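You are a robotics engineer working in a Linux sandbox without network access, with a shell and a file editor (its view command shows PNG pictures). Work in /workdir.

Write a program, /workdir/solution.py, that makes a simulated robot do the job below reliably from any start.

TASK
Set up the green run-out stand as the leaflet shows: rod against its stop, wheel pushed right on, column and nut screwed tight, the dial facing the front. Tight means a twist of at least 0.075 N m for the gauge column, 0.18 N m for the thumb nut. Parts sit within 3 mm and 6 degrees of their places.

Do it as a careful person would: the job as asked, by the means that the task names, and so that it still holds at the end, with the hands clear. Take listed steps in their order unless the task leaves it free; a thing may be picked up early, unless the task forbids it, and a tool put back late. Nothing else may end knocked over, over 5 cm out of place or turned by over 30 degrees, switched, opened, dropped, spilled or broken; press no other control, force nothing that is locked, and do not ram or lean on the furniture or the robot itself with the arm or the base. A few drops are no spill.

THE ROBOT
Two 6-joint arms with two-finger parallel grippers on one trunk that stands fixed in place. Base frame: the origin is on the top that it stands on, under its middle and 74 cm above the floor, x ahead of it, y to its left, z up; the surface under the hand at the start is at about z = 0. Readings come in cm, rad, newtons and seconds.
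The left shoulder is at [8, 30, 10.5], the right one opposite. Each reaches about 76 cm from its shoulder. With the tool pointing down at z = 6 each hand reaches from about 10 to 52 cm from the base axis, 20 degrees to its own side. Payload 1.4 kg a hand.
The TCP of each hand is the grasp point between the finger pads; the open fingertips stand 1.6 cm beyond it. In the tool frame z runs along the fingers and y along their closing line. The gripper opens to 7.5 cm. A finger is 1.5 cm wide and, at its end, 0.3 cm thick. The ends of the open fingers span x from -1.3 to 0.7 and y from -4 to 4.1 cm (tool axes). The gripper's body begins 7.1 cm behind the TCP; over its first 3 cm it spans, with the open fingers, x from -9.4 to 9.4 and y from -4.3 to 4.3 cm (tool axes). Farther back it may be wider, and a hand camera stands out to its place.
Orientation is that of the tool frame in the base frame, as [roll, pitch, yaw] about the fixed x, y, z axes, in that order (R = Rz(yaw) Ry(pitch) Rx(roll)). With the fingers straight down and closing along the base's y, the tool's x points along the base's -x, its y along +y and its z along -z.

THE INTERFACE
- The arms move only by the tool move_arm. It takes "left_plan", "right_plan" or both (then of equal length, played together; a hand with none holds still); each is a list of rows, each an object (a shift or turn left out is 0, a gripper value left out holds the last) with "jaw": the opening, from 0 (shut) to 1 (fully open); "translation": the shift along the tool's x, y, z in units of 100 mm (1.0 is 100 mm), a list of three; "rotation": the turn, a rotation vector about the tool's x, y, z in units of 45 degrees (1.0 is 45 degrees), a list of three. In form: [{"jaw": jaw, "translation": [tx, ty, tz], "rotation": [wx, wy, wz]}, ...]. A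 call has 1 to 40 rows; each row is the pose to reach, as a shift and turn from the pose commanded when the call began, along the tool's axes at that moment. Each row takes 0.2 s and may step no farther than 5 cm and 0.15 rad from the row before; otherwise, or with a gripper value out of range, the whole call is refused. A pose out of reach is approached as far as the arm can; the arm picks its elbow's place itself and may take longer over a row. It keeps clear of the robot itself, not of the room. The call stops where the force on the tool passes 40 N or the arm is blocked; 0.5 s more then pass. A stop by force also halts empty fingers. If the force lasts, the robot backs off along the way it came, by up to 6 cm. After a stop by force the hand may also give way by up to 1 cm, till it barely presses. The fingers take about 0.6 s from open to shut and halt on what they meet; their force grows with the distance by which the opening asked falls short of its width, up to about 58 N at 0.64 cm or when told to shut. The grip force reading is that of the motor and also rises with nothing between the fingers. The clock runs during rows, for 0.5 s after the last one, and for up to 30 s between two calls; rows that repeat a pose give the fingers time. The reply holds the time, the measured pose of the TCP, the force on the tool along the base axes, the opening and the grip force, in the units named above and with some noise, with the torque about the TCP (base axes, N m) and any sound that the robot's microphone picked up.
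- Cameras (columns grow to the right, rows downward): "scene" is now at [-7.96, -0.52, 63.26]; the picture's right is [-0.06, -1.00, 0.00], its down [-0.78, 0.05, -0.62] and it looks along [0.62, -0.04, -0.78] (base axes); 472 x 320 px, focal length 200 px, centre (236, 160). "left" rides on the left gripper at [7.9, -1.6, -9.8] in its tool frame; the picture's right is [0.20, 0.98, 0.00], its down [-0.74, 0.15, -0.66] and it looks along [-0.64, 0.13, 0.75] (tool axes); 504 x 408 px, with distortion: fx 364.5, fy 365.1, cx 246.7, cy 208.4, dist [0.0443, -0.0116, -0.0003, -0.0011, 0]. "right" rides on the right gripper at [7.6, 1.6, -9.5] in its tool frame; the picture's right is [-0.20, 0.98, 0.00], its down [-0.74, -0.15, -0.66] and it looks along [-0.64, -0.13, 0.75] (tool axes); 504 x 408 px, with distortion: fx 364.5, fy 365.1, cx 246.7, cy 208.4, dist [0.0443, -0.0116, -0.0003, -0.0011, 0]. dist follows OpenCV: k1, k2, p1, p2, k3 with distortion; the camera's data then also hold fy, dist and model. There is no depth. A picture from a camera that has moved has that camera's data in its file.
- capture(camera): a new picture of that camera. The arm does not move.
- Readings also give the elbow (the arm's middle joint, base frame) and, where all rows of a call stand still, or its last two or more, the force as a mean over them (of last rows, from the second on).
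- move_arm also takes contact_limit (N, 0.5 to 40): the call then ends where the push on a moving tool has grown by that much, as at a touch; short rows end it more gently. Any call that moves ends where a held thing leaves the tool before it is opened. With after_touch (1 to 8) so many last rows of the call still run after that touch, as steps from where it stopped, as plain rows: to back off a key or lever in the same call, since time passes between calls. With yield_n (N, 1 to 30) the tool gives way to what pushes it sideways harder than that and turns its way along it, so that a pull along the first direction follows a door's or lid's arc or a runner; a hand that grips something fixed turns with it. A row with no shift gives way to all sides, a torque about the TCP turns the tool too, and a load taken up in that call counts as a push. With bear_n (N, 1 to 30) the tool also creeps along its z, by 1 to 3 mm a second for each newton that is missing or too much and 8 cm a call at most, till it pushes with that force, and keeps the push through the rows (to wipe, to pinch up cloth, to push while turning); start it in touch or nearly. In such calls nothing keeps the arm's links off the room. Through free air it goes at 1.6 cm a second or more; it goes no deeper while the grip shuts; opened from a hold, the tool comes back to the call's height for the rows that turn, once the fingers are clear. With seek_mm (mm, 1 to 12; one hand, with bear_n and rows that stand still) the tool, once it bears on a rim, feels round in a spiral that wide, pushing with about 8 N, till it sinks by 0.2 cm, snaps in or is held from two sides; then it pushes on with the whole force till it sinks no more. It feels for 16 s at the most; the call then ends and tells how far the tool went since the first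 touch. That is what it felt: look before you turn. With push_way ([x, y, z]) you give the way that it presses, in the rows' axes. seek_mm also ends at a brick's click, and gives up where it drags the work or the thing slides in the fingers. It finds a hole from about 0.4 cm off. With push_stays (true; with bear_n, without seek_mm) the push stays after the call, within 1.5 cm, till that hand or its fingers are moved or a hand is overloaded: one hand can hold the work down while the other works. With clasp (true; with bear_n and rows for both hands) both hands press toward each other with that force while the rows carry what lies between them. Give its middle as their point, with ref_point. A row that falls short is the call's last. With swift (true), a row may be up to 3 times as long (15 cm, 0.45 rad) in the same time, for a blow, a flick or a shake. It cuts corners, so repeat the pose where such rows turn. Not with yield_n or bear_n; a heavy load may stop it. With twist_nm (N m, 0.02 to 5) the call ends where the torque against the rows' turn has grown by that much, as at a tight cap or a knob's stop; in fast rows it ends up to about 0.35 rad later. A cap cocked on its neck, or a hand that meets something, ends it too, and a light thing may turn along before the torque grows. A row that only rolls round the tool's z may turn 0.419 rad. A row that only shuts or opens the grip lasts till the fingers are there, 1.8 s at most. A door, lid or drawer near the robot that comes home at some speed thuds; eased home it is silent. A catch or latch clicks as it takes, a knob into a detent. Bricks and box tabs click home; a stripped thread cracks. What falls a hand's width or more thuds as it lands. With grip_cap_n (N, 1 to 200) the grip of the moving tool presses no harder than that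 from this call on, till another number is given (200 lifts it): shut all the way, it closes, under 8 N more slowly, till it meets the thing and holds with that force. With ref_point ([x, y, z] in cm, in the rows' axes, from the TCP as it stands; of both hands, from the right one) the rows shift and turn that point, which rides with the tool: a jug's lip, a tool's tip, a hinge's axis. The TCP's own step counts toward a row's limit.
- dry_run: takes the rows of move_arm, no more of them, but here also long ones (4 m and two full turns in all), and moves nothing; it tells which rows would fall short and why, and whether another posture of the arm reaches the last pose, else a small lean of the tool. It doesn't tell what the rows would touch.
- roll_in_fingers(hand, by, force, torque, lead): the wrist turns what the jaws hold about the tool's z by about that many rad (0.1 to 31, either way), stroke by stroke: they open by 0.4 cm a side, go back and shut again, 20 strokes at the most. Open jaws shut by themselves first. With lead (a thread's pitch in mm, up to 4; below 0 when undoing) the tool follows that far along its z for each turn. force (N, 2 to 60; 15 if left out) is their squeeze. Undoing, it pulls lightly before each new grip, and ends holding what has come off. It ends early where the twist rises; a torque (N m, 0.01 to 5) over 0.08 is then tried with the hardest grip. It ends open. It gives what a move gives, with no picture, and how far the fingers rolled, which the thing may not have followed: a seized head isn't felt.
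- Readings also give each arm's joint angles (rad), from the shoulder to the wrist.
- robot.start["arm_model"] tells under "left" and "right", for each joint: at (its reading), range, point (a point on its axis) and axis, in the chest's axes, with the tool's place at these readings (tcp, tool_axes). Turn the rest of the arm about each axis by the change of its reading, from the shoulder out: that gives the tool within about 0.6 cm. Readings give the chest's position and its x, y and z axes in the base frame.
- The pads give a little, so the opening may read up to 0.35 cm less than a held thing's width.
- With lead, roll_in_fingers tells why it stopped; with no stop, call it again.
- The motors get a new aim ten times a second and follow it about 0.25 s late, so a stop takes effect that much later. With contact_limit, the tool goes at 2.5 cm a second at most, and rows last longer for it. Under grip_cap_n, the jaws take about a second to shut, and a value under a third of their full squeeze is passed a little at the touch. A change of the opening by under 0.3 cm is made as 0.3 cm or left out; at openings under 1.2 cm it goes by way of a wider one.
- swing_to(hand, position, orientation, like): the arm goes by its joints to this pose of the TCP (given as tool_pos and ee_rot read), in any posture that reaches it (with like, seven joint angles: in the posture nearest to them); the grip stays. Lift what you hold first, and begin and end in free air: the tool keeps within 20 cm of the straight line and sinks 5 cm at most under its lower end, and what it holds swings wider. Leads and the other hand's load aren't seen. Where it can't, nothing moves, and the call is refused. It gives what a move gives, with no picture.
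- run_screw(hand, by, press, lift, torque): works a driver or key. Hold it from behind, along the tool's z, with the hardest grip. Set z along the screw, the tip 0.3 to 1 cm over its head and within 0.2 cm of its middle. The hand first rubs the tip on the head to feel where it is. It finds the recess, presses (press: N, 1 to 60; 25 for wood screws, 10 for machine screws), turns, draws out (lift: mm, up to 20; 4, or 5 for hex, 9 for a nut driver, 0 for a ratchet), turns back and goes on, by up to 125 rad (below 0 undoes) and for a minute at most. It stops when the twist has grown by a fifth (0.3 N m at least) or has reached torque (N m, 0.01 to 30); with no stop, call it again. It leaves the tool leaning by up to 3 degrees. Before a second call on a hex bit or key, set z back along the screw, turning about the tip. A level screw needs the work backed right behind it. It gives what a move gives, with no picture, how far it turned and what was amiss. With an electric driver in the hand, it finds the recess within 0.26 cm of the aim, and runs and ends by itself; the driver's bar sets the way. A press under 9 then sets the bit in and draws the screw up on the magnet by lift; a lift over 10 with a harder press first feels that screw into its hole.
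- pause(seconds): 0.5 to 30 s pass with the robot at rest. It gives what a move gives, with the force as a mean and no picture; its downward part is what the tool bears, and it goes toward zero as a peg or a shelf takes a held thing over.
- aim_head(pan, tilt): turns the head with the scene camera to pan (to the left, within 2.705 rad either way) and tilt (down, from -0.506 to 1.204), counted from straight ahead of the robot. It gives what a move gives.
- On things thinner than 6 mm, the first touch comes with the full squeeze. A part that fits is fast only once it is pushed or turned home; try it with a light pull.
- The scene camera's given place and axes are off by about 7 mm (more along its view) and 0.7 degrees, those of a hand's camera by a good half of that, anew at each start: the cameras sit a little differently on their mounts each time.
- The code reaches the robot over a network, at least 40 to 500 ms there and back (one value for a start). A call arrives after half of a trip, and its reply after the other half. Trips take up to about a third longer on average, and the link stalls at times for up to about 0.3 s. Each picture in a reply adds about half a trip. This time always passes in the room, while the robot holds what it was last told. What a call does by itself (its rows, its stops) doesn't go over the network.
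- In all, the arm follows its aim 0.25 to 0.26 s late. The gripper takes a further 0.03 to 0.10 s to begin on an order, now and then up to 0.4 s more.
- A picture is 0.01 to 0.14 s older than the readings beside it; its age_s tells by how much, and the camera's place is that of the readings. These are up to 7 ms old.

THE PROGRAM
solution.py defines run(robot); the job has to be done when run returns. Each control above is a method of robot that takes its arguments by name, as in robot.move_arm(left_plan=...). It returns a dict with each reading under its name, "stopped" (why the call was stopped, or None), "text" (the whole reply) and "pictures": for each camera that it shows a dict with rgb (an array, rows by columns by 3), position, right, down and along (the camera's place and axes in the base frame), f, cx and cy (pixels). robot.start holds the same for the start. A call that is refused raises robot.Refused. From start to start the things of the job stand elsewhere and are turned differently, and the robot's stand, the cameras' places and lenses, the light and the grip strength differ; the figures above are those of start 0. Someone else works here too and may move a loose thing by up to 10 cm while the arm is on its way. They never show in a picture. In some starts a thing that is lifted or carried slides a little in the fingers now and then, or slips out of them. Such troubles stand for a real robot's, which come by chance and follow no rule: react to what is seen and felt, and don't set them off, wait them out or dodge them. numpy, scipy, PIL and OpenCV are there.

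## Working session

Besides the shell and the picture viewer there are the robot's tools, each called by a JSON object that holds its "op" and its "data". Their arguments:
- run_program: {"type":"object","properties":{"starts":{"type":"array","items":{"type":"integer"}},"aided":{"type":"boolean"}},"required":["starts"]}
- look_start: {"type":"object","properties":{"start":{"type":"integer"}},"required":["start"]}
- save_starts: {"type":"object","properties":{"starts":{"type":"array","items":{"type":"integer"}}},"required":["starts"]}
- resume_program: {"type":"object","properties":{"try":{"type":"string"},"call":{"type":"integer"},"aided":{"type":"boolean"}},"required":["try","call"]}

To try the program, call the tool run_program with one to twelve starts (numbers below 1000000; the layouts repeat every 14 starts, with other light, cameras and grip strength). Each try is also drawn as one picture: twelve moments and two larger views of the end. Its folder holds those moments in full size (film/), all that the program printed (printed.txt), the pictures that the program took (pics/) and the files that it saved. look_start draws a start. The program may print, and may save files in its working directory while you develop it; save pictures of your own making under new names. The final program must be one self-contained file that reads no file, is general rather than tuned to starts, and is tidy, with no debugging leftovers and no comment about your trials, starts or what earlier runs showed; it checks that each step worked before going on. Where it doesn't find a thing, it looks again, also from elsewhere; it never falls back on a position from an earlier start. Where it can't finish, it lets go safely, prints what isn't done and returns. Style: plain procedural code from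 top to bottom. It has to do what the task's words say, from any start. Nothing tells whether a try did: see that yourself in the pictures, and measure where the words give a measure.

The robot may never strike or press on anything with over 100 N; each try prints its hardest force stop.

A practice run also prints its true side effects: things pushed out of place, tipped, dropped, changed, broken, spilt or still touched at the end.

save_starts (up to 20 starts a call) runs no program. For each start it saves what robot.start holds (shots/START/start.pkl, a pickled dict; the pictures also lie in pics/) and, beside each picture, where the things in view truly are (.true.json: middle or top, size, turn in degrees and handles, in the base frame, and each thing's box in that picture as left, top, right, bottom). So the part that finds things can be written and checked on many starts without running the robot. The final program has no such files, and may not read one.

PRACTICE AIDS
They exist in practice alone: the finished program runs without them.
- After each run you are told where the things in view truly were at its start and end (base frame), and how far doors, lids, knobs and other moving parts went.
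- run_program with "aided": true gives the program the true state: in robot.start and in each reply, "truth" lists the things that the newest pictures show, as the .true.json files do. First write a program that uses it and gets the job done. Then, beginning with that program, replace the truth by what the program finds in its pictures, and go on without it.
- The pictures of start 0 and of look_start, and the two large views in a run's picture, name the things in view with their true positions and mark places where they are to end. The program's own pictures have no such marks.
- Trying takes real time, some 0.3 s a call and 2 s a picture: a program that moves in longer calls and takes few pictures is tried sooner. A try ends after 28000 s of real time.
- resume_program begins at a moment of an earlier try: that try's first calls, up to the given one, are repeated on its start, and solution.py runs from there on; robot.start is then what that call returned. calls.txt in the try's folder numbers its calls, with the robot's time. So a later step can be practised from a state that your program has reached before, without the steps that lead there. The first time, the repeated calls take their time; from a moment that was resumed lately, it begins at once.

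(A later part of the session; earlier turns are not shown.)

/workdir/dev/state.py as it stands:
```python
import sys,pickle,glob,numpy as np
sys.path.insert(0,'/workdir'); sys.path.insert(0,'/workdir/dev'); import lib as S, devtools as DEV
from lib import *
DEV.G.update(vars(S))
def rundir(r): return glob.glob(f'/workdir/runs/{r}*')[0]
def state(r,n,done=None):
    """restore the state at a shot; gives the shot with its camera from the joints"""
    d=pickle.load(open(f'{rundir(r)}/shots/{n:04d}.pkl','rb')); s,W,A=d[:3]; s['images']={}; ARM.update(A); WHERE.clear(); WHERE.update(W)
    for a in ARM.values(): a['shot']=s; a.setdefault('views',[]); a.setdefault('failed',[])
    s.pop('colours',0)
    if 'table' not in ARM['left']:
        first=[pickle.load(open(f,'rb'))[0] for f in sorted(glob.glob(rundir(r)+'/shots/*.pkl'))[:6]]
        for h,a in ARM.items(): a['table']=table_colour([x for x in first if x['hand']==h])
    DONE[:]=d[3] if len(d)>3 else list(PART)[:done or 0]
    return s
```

View /workdir/tmp/a111.png

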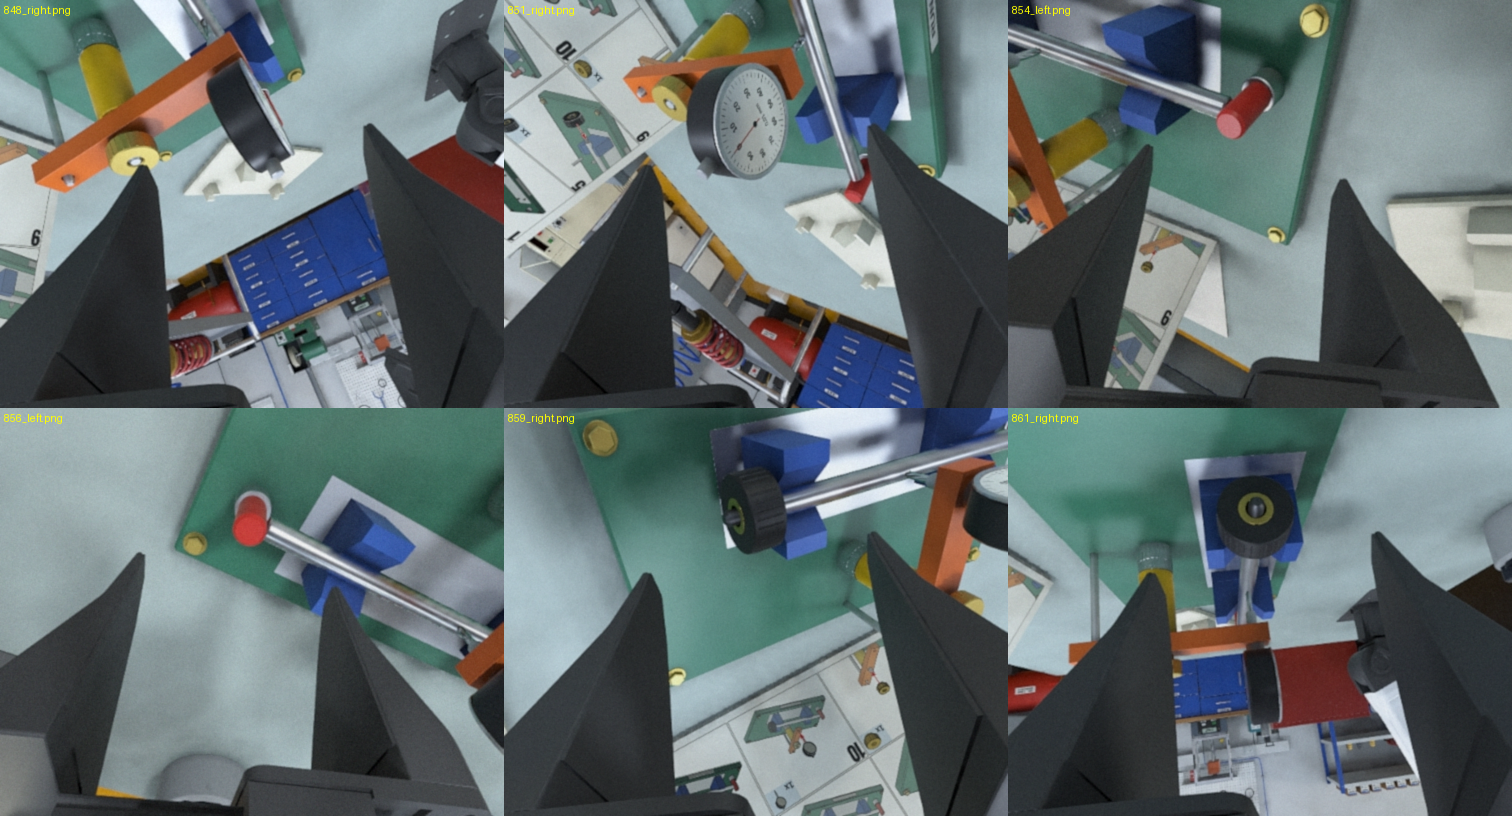

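View /workdir/tmp/a112.png

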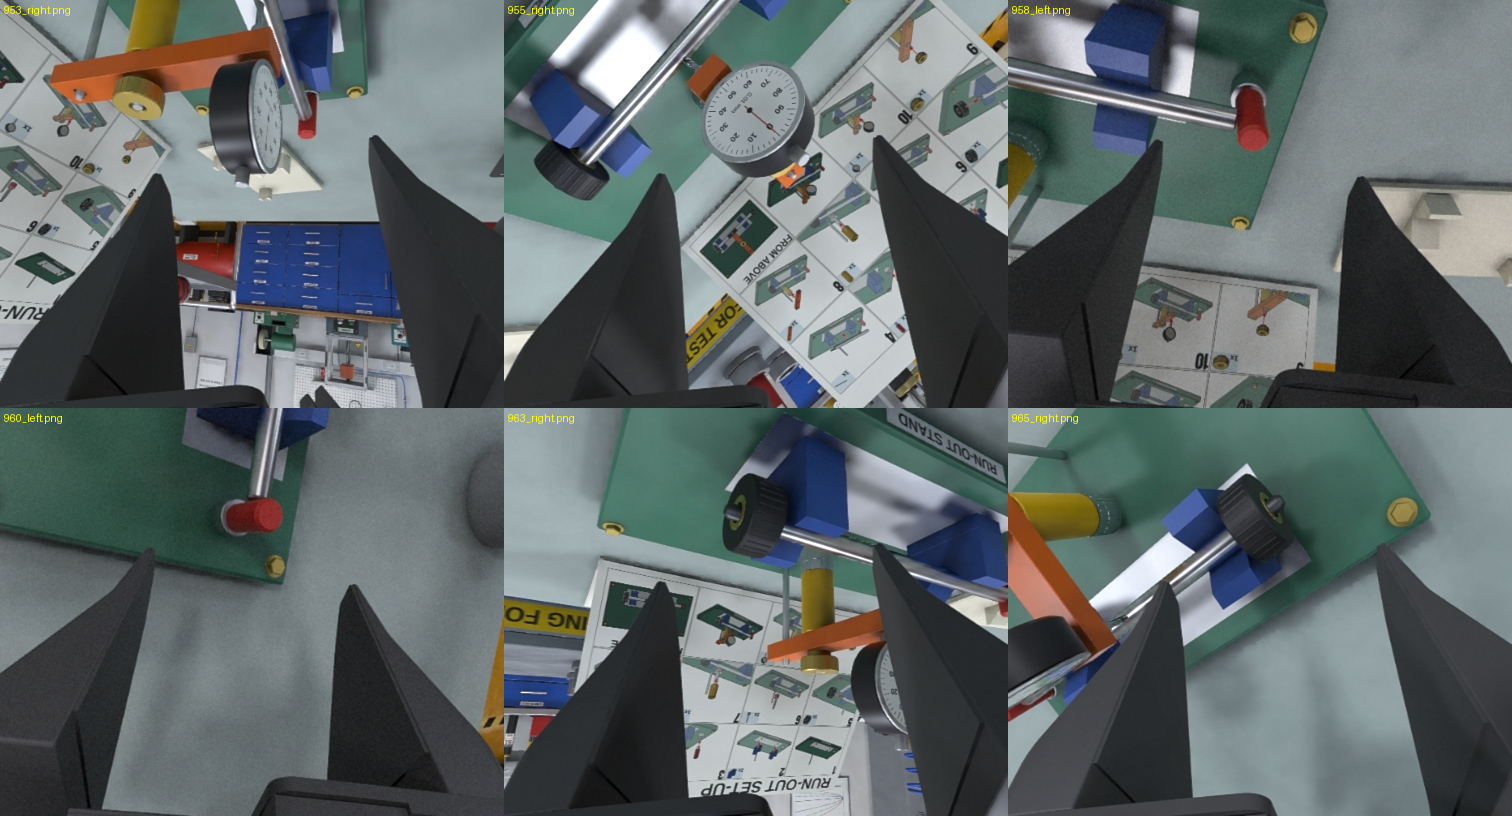

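View /workdir/tmp/a113.png

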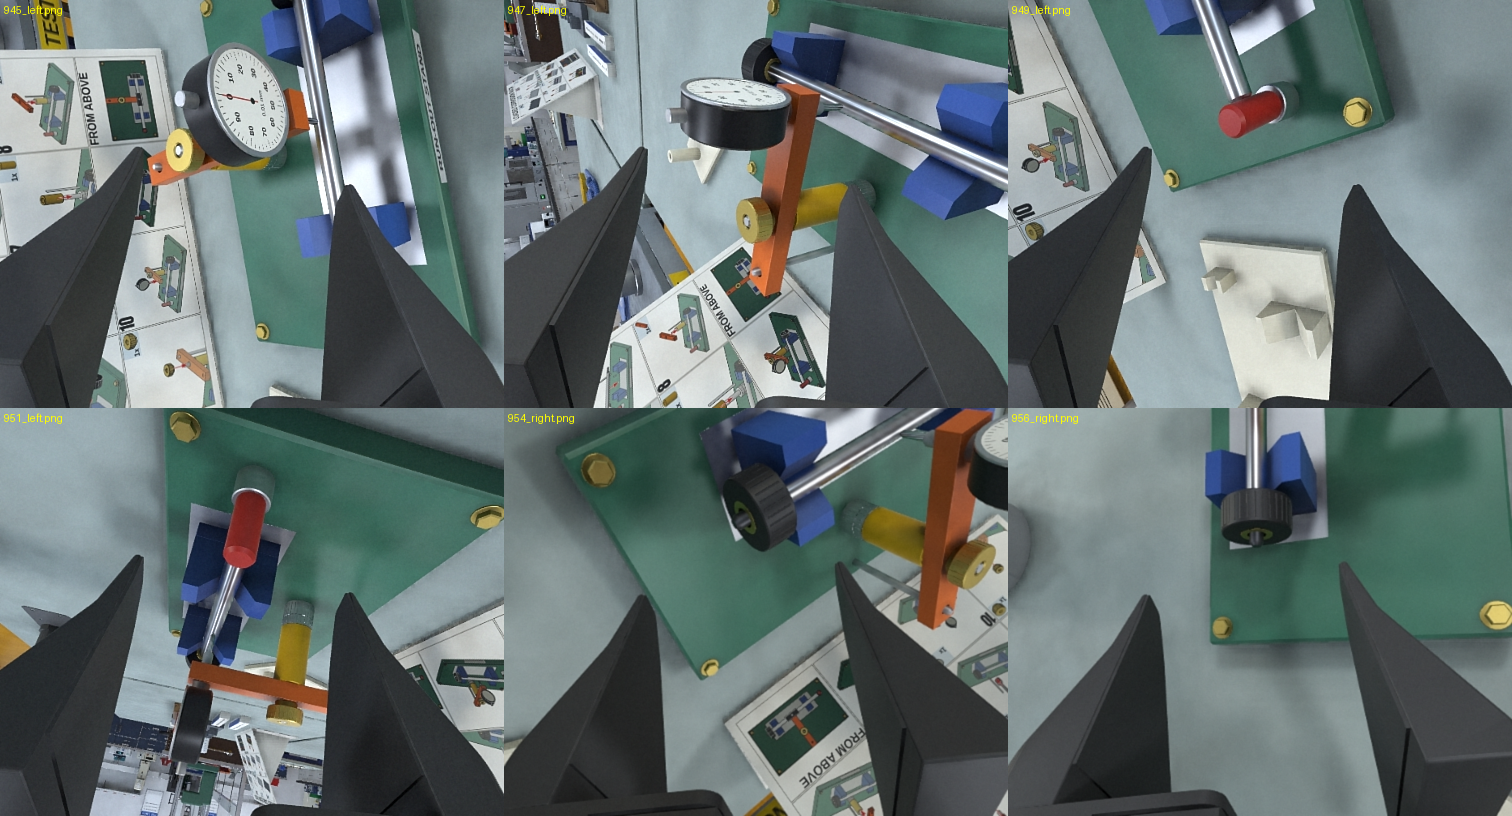

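{"op": "run_program", "data": {"starts": [114,115,116,117]}}

```text
start 114: the program ran to its end; ended at 5258 s after 1695 calls; force stops 0; side effects: none; picture: runs/059_start114/film.png
truly, at the start (base frame, cm): dowelled vee block middle [54.0, 42.7, 2.3], turned 150.0 degrees; dowelled vee block middle [15.8, 49.3, 2.3], turned 4.0 degrees; end stop middle [29.2, -22.0, 3.7], turned -86.0 degrees; test rod middle [39.3, 44.8, 3.2], turned -83.0 degrees; turning wheel middle [33.2, 40.0, 4.2], turned -83.0 degrees; height sleeve middle [31.0, -30.1, 2.5], turned -89.0 degrees; gauge arm middle [43.1, -0.8, 0.7], turned -1.0 degrees; dial gauge middle [37.8, -12.3, 1.0], turned -136.0 degrees; gauge column middle [12.0, -6.7, 0.9], turned 172.0 degrees; thumb nut middle [22.3, -15.1, 0.8], turned -105.0 degrees; gauge board middle [33.2, -21.7, 2.8], turned -86.0 degrees; cradle board middle [35.9, 44.4, 1.6], turned -83.0 degrees; leaflet middle [56.9, 10.6, 13.3], turned -90.0 degrees
truly, at the end (base frame, cm): dowelled vee block middle [25.0, 4.5, 4.5], turned 90.0 degrees; dowelled vee block middle [25.0, 18.5, 4.5], turned -90.0 degrees; end stop middle [25.0, 25.0, 4.9], turned 34.0 degrees; test rod middle [25.0, 12.2, 5.9], turned -90.0 degrees; turning wheel middle [25.1, 1.8, 5.8], turned -90.0 degrees; height sleeve middle [31.0, -30.1, 2.5], turned -89.0 degrees; gauge arm middle [43.1, -0.8, 0.7], turned -1.0 degrees; dial gauge middle [37.8, -12.3, 1.0], turned -136.0 degrees; gauge column middle [30.7, 15.6, 7.3], turned 99.0 degrees; thumb nut middle [22.3, -15.1, 0.8], turned -105.0 degrees; gauge board middle [33.1, -21.8, 2.8], turned -85.0 degrees; cradle board middle [35.9, 44.4, 1.6], turned -83.0 degrees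; leaflet middle [57.0, 10.7, 13.3], turned -90.0 degrees
truly, parts that move: damper rod slides from 0 (shut) to 100 (open) mm: -0 at the start, -0 to -0 on the way, -0 at the end
Trying again: the column does not go in.
Trying again: the column is nowhere to be seen.
Trying again: the column is nowhere to be seen.
Trying again: the column is nowhere to be seen.
Trying again: the column is nowhere to be seen.
Trying again: the column is nowhere to be seen.
Trying again: the column is nowhere to be seen.
Trying again: the column is nowhere to be seen.
Trying again: the column is nowhere to be seen.
Trying again: the column is nowhere to be seen.
Stopped, as the column could not be moved where it should go. Not done: column, sleeve, arm, nut, dial.

start 115: the program ran to its end; ended at 2939 s after 1190 calls; force stops 0; side effects: none; picture: runs/059_start115/film.png
truly, at the start (base frame, cm): dowelled vee block middle [13.5, 11.9, 2.3], turned 40.0 degrees; dowelled vee block middle [14.9, 20.2, 2.3], turned -67.0 degrees; end stop middle [44.4, -34.4, 3.6], turned -121.0 degrees; test rod middle [41.0, 27.9, 3.2], turned -72.0 degrees; turning wheel middle [35.9, 22.0, 4.2], turned -72.0 degrees; height sleeve middle [41.2, -41.9, 2.5], turned 176.0 degrees; gauge arm middle [12.2, -10.2, 0.7], turned -139.0 degrees; dial gauge middle [47.8, -6.7, 1.4], turned 111.0 degrees; gauge column middle [18.7, -34.5, 0.9], turned -140.0 degrees; thumb nut middle [19.7, -19.5, 0.8], turned -73.0 degrees; cradle board middle [37.7, 26.8, 1.6], turned -72.0 degrees; gauge board middle [46.5, -32.3, 2.8], turned -75.0 degrees; leaflet middle [62.7, -3.5, 13.3], turned -89.0 degrees
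truly, at the end (base frame, cm): dowelled vee block middle [30.0, 3.5, 4.5], turned 90.0 degrees; dowelled vee block middle [30.0, -10.5, 4.5], turned 90.0 degrees; end stop middle [30.0, 10.0, 4.9], turned -52.0 degrees; test rod middle [30.0, -2.8, 5.9], turned -90.0 degrees; turning wheel middle [30.0, -13.2, 5.8], turned -90.0 degrees; height sleeve middle [41.2, -41.9, 2.5], turned 176.0 degrees; gauge arm middle [12.2, -10.2, 0.7], turned -139.0 degrees; dial gauge middle [47.8, -6.7, 1.4], turned 111.0 degrees; gauge column middle [18.7, -34.5, 0.9], turned -140.0 degrees; thumb nut middle [19.7, -19.5, 0.8], turned -73.0 degrees; cradle board middle [37.7, 26.8, 1.6], turned -72.0 degrees; gauge board middle [46.5, -32.3, 2.8], turned -75.0 degrees
Trying again: the left arm finds no free way.
Trying again: the left arm finds no free way.
Trying again: the wheel is not where it was.
Trying again: no hand can get at the wheel.
Trying again: no hand can get at the wheel.
Trying again: no hand can get at the wheel.
Trying again: the wheel is nowhere to be seen.
Trying again: no hand can get at the wheel.
Trying again: no hand can get at the wheel.
Trying again: the wheel is nowhere to be seen.
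Trying again: the wheel is nowhere to be seen.
Stopped, as the wheel could not be moved where it should go. Not done: wheel, column, sleeve, arm, nut, dial.

start 116: the program ran to its end; ended at 1591 s after 753 calls; force stops 0; side effects: none; picture: runs/059_start116/film.png
truly, at the start (base frame, cm): dowelled vee block middle [16.7, 12.2, 2.3], turned -7.0 degrees; dowelled vee block middle [14.7, -0.8, 2.3], turned -105.0 degrees; test rod middle [47.4, 11.9, 3.2], turned -101.0 degrees; turning wheel middle [40.1, 9.2, 4.2], turned -101.0 degrees; height sleeve middle [35.5, -68.2, 2.5], turned 5.0 degrees; gauge arm middle [9.0, -47.1, 0.7], turned -8.0 degrees; dial gauge middle [22.7, -63.5, 1.0], turned -20.0 degrees; gauge column middle [27.7, -54.6, 5.1], turned -104.0 degrees; leaflet middle [56.4, -28.6, 13.3], turned -88.0 degrees; cradle board middle [44.0, 12.5, 1.6], turned -101.0 degrees
truly, at the end (base frame, cm): dowelled vee block middle [30.0, -16.5, 4.5], turned -90.0 degrees; dowelled vee block middle [30.0, -30.5, 4.5], turned 90.0 degrees; end stop middle [30.0, -10.0, 4.9], turned -61.0 degrees; test rod middle [30.0, -22.8, 5.9], turned -90.0 degrees; turning wheel middle [30.0, -33.2, 5.8], turned 90.0 degrees; height sleeve middle [37.0, -23.5, 6.9], turned 78.0 degrees; gauge arm middle [36.0, -23.5, 10.1], turned -90.0 degrees; dial gauge middle [30.1, -23.5, 12.0], turned -91.0 degrees; gauge column middle [37.0, -23.5, 7.3], turned -75.0 degrees; thumb nut middle [37.0, -23.5, 11.6], turned -56.0 degrees; leaflet middle [56.4, -28.6, 13.3], turned -88.0 degrees; cradle board middle [44.1, 12.5, 1.6], turned -101.0 degrees; gauge board middle [43.0, -58.7, 2.8], turned -109.0 degrees
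The stand is set up.

start 117: the program ran to its end; ended at 2036 s after 864 calls; force stops 0; side effects: none; picture: runs/059_start117/film.png
truly, at the start (base frame, cm): dowelled vee block middle [14.7, 16.8, 2.3], turned 3.0 degrees; dowelled vee block middle [18.5, 31.1, 2.3], turned -91.0 degrees; end stop middle [45.1, -21.8, 3.6], turned 141.0 degrees; test rod middle [40.9, 47.1, 3.2], turned -115.0 degrees; height sleeve middle [17.4, -0.7, 2.5], turned -92.0 degrees; gauge arm middle [37.2, -10.2, 0.7], turned 84.0 degrees; dial gauge middle [22.5, -30.9, 1.0], turned 59.0 degrees; gauge column middle [31.1, -19.8, 0.9], turned -64.0 degrees; thumb nut middle [19.3, -7.9, 0.8], turned -92.0 degrees; gauge board middle [47.1, -22.9, 2.8], turned -104.0 degrees; cradle board middle [37.7, 48.5, 1.6], turned -115.0 degrees; leaflet middle [60.0, 5.8, 13.3], turned -93.0 degrees
truly, at the end (base frame, cm): dowelled vee block middle [30.0, 18.5, 4.5], turned 90.0 degrees; dowelled vee block middle [30.0, 4.5, 4.5], turned -90.0 degrees; end stop middle [30.0, 25.0, 4.9], turned 141.0 degrees; test rod middle [30.0, 12.2, 5.9], turned -90.0 degrees; turning wheel middle [30.0, 1.8, 5.8], turned 90.0 degrees; height sleeve middle [37.0, 11.5, 6.9], turned -2.0 degrees; gauge arm middle [36.0, 11.5, 10.1], turned -90.0 degrees; dial gauge middle [30.1, 11.5, 12.0], turned -92.0 degrees; gauge column middle [37.0, 11.5, 7.3], turned -40.0 degrees; thumb nut middle [37.0, 11.5, 11.6], turned -68.0 degrees; gauge board middle [46.9, -22.9, 2.8], turned -103.0 degrees; cradle board middle [37.7, 48.5, 1.6], turned -115.0 degrees; leaflet middle [60.0, 5.8, 13.3], turned -93.0 degrees
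truly, parts that move: damper rod slides from 0 (shut) to 100 (open) mm: -0 at the start, -0 to -0 on the way, -0 at the end
Trying again: the vee is not where it was.
Trying again: the right arm finds no free way.
The stand is set up.
```

```bash
cd /workdir; cat tmp/sheet.py; for s in 114 115; do echo == $s; ls runs/059_start$s; wc -l runs/059_start$s/calls.txt; ls runs/059_start$s/pics/*.png | wc -l; done; sed -n 1,5p runs/059_start114/calls.txt | cut -c1-200
```

```text
import sys, glob, os
from PIL import Image, ImageDraw
run=sys.argv[1]; a,b=int(sys.argv[2]),int(sys.argv[3]); sc=float(sys.argv[4]) if len(sys.argv)>4 else 0.5
out=sys.argv[5] if len(sys.argv)>5 else 'tmp/a.png'
num=lambda f:int(os.path.basename(f).split('_')[0])
fs=[f for f in sorted(glob.glob(f'runs/{run}/pics/*.png'), key=num) if a<=num(f)<=b]
W,H=int(504*sc),int(408*sc); cols=int(1520//W)
im=Image.new('RGB',(cols*W,((len(fs)+cols-1)//cols)*H))
for i,f in enumerate(fs):
    p=Image.open(f).convert('RGB').resize((W,H),Image.LANCZOS); d=ImageDraw.Draw(p); d.rectangle((0,0,70,14),fill=(0,0,0)); d.text((2,2),os.path.basename(f)[:-4],fill=(255,255,0))
    im.paste(p,((i%cols)*W,(i//cols)*H))
im.save(out); print(len(fs))
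== 114
calls.txt
film
film.png
pics
printed.txt
solution.py
1695 runs/059_start114/calls.txt
705
== 115
calls.txt
film
film.png
pics
printed.txt
solution.py
1190 runs/059_start115/calls.txt
472
1 1.7 s move_arm
2 4.0 s move_arm
3 5.8 s move_arm
4 7.9 s move_arm
5 10.8 s move_arm
```

```bash
cd /workdir && for s in 114 115; do echo == $s; ls runs/059_start$s/pics/*.png | xargs -n1 basename | sort -n | sed 's/_left.png/l/; s/_right.png/r/; s/_scene.png/s/' | head -200 | tr '\n' ' '; echo; done; cat dev/replay.py; cat tmp/r105.py
```

```text
== 114
000l 000r 000s 008l 010l 013l 017r 019r 022r 026l 030l 033l 036l 039l 041l 044l 046l 049l 051l 054l 057l 059l 062l 064l 069l 072l 076l 080r 084r 086r 089r 091r 094r 096r 098r 101r 103r 105r 108r 110r 113r 117l 119l 121l 129l 130r 146l 148l 150l 152l 155l 167l 168r 183l 185l 188r 191r 193r 201r 202l 218l 220l 222l 224l 228l 240l 241r 273l 276l 278l 280l 282l 284l 286l 294l 295r 316l 318l 320l 322l 326r 328r 331l 343l 356l 359l 361l 370l 371r 381l 382r 389l 390r 397l 398r 405l 406r 417l 419l 421l 423l 425l 427l 429l 431l 433l 435l 438l 440l 442l 444l 446l 448l 450l 452l 454l 456l 459l 461l 464r 466r 468r 470r 472r 474r 478l 480l 482l 484l 486l 488l 491l 493l 495l 497l 500l 503l 505l 508l 511l 514r 516r 519r 521r 524r 526r 528r 530r 533l 535l 538l 541l 544l 546l 548l 550l 552l 554l 556l 558l 562r 564r 566r 568r 570r 572r 575l 577l 579l 581l 584l 586l 589r 591r 593r 595r 598l 600l 602l 604l 608l 610l 612l 614l 616l 618l 620l 623l 626r 628r 630r 632r 635r 637r 640l 642l 644l 646l 648l 650l 
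== 115
000l 000r 000s 007l 009l 012l 016r 018r 020r 025l 029l 031l 034l 037l 039l 043l 045l 048l 050l 053l 055l 058l 060l 063l 065l 068l 070l 075r 078r 080r 083r 085r 088r 090r 093r 095r 098r 100r 103r 105r 108r 110r 113r 115r 117r 122l 124l 126l 135l 136r 152l 155l 157l 159l 161l 172l 173r 192r 194r 196r 199r 201r 213r 214l 231l 233l 235l 237l 240l 248l 249r 284l 286l 290r 292r 294r 302r 303l 323l 325l 329r 331r 334l 336l 338l 349l 363l 365l 367l 375l 389l 391l 394r 404r 405l 425l 427l 430r 432r 434r 436r 439r 441r 443r 445r 447r 449r 451r 453r 455r 458r 460r 462r 464r 467l 469l 471l 473l 476l 478l 480l 482l 484l 487r 489r 491r 493r 497r 499r 501r 503r 505r 508r 510r 512r 514r 516r 518r 520r 522r 524r 526r 529l 533l 535l 537l 539l 541l 543l 545l 548r 550r 553r 555r 557r 559r 561r 563r 565r 567r 569r 571r 574l 576l 579l 581l 583l 585l 587l 590r 592r 594r 596r 598r 600r 603r 607r 609r 611r 613r 615r 617r 619r 621r 623r 625r 627r 629r 632r 635l 637l 639l 641l 643l 645l 647l 649l 651l 654r 656r 
"""shots of an unaided run, with the calibration of a logged run of the same start"""
from state import *
import json, os
from PIL import Image
def use(logged, n):
    global BASE
    BASE = state(logged, n); return BASE
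def load(run, name, opening=7.5, other=None):
    hand = name.split('_')[1]
    j = json.load(open(f'{rundir(run)}/pics/{name}.json'))
    read = read_camera(j) @ inv(ARM[hand]['given mount'])
    ARM[hand]['q'] = solve(hand, inv(foot(hand)) @ read); ARM[hand]['opening'] = opening
    set_errors(hand, ARM[hand]['errors'])
    s = dict(rgb=np.array(Image.open(f'{rundir(run)}/pics/{name}.png').convert('RGB')), f=j['f'], cx=j['cx'], cy=j['cy'], fy=j['fy'], dist=np.array(j['dist']), hand=hand, images={},
             arms={k: (a['q'], a['opening']) for k, a in ARM.items()}, camera=tool(hand) @ ARM[hand]['mount'])
    return s
def draw(shot, things, scale=1):
    im = cv2.resize(shot['rgb'], None, fx=scale, fy=scale, interpolation=cv2.INTER_CUBIC).copy()
    for name, pose, col in things:
        _, px, _ = outline(shot, KIND[name]['form'], inv(shot['camera']) @ pose, screens(shot, (name,)))
        for p in px: cv2.circle(im, tuple(int(round((v + 0.5) * scale - 0.5)) for v in p), 0, col, 1)
    return im
import sys; sys.path.insert(0,'/workdir/dev')
from replay import *
use('052_start105',334)
R='051_start105'
load(R,'386_left'); a=load(R,'385_right',1.1); b=load(R,'386_left')
anchor(a); anchor(b)
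t=tool('right'); print('tool',untwist(t),t[:3,2],t[:3,1])
arm=ARM['right']; arm['holds']='column'; arm['watched']=True
g=at(0,0,2.75)@goal_of('column')[0]
# start from a grip in the pads' plane
gr=inv(t)@g; print('grip axis',gr[:3,2],gr[:3,3])
ax=unit(gr[:3,2]*(1,0,1)); gr=frame(np.array([np.cross(Y,ax),Y,ax]).T,gr[:3,3]*(1,0,1))
S.snap=lambda h:{'right':a,'left':b}[h]; S.anchor=lambda s,w=():s
for k in range(3):
    arm['grip']=gr; print(measure('right'), arm['grip'][:3,2], arm['grip'][:3,3])
ims=[draw(s,[('column',WHERE['column'],(255,0,0)),('stand',WHERE['stand'],(255,255,0))]) for s in (a,b)]
S.anchor=anchor
arm['holds']=None; arm['q']=ARM['right']['q']*0+np.array([0,-0.346,1.445,1.306,1.573,0])
sh=[anchor(load(R,n),('column',)) for n in ('440_left','442_left')]
true=at(0,0,0.35)@goal_of('column')[0]
for off in ((0,0,0),(0.3,0.3,0),(0.6,0,0),(0,0.7,0),(0.8,0.8,0),(0,0,-1.5)):
    WHERE['column']=at(*off)@true
    sc,p=recognise('column',sh); print(off,engaged('column',1.0,3.0),sc,untwist(p))
ims+=[draw(s,[('column',true,(255,0,0)),('stand',WHERE['stand'],(255,255,0))]) for s in sh]
Image.fromarray(np.vstack([np.hstack(ims[:2]),np.hstack(ims[2:])])).save('/workdir/tmp/a.png')
```

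```bash
cd /workdir && python tmp/sheet.py 059_start114 326 423 0.6 tmp/a114.png; python tmp/sheet.py 059_start115 323 441 0.6 tmp/a115.png; cat dev/state.py; ls -d runs/*_start100 runs/*_start3 runs/*_start17 runs/*_start101 runs/*_start31 2>/dev/null
```

```text
21
25
import sys,pickle,glob,numpy as np
sys.path.insert(0,'/workdir'); sys.path.insert(0,'/workdir/dev'); import lib as S, devtools as DEV
from lib import *
DEV.G.update(vars(S))
def rundir(r): return glob.glob(f'/workdir/runs/{r}*')[0]
def state(r,n,done=None):
    """restore the state at a shot; gives the shot with its camera from the joints"""
    d=pickle.load(open(f'{rundir(r)}/shots/{n:04d}.pkl','rb')); s,W,A=d[:3]; s['images']={}; ARM.update(A); WHERE.clear(); WHERE.update(W)
    for a in ARM.values(): a['shot']=s; a.setdefault('views',[]); a.setdefault('failed',[])
    s.pop('colours',0)
    if 'table' not in ARM['left']:
        first=[pickle.load(open(f,'rb'))[0] for f in sorted(glob.glob(rundir(r)+'/shots/*.pkl'))[:6]]
        for h,a in ARM.items(): a['table']=table_colour([x for x in first if x['hand']==h])
    DONE[:]=d[3] if len(d)>3 else list(PART)[:done or 0]
    return s
runs/009_start3
runs/032_start3
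runs/034_start17
runs/050_start100
runs/050_start101
runs/057_start100
```

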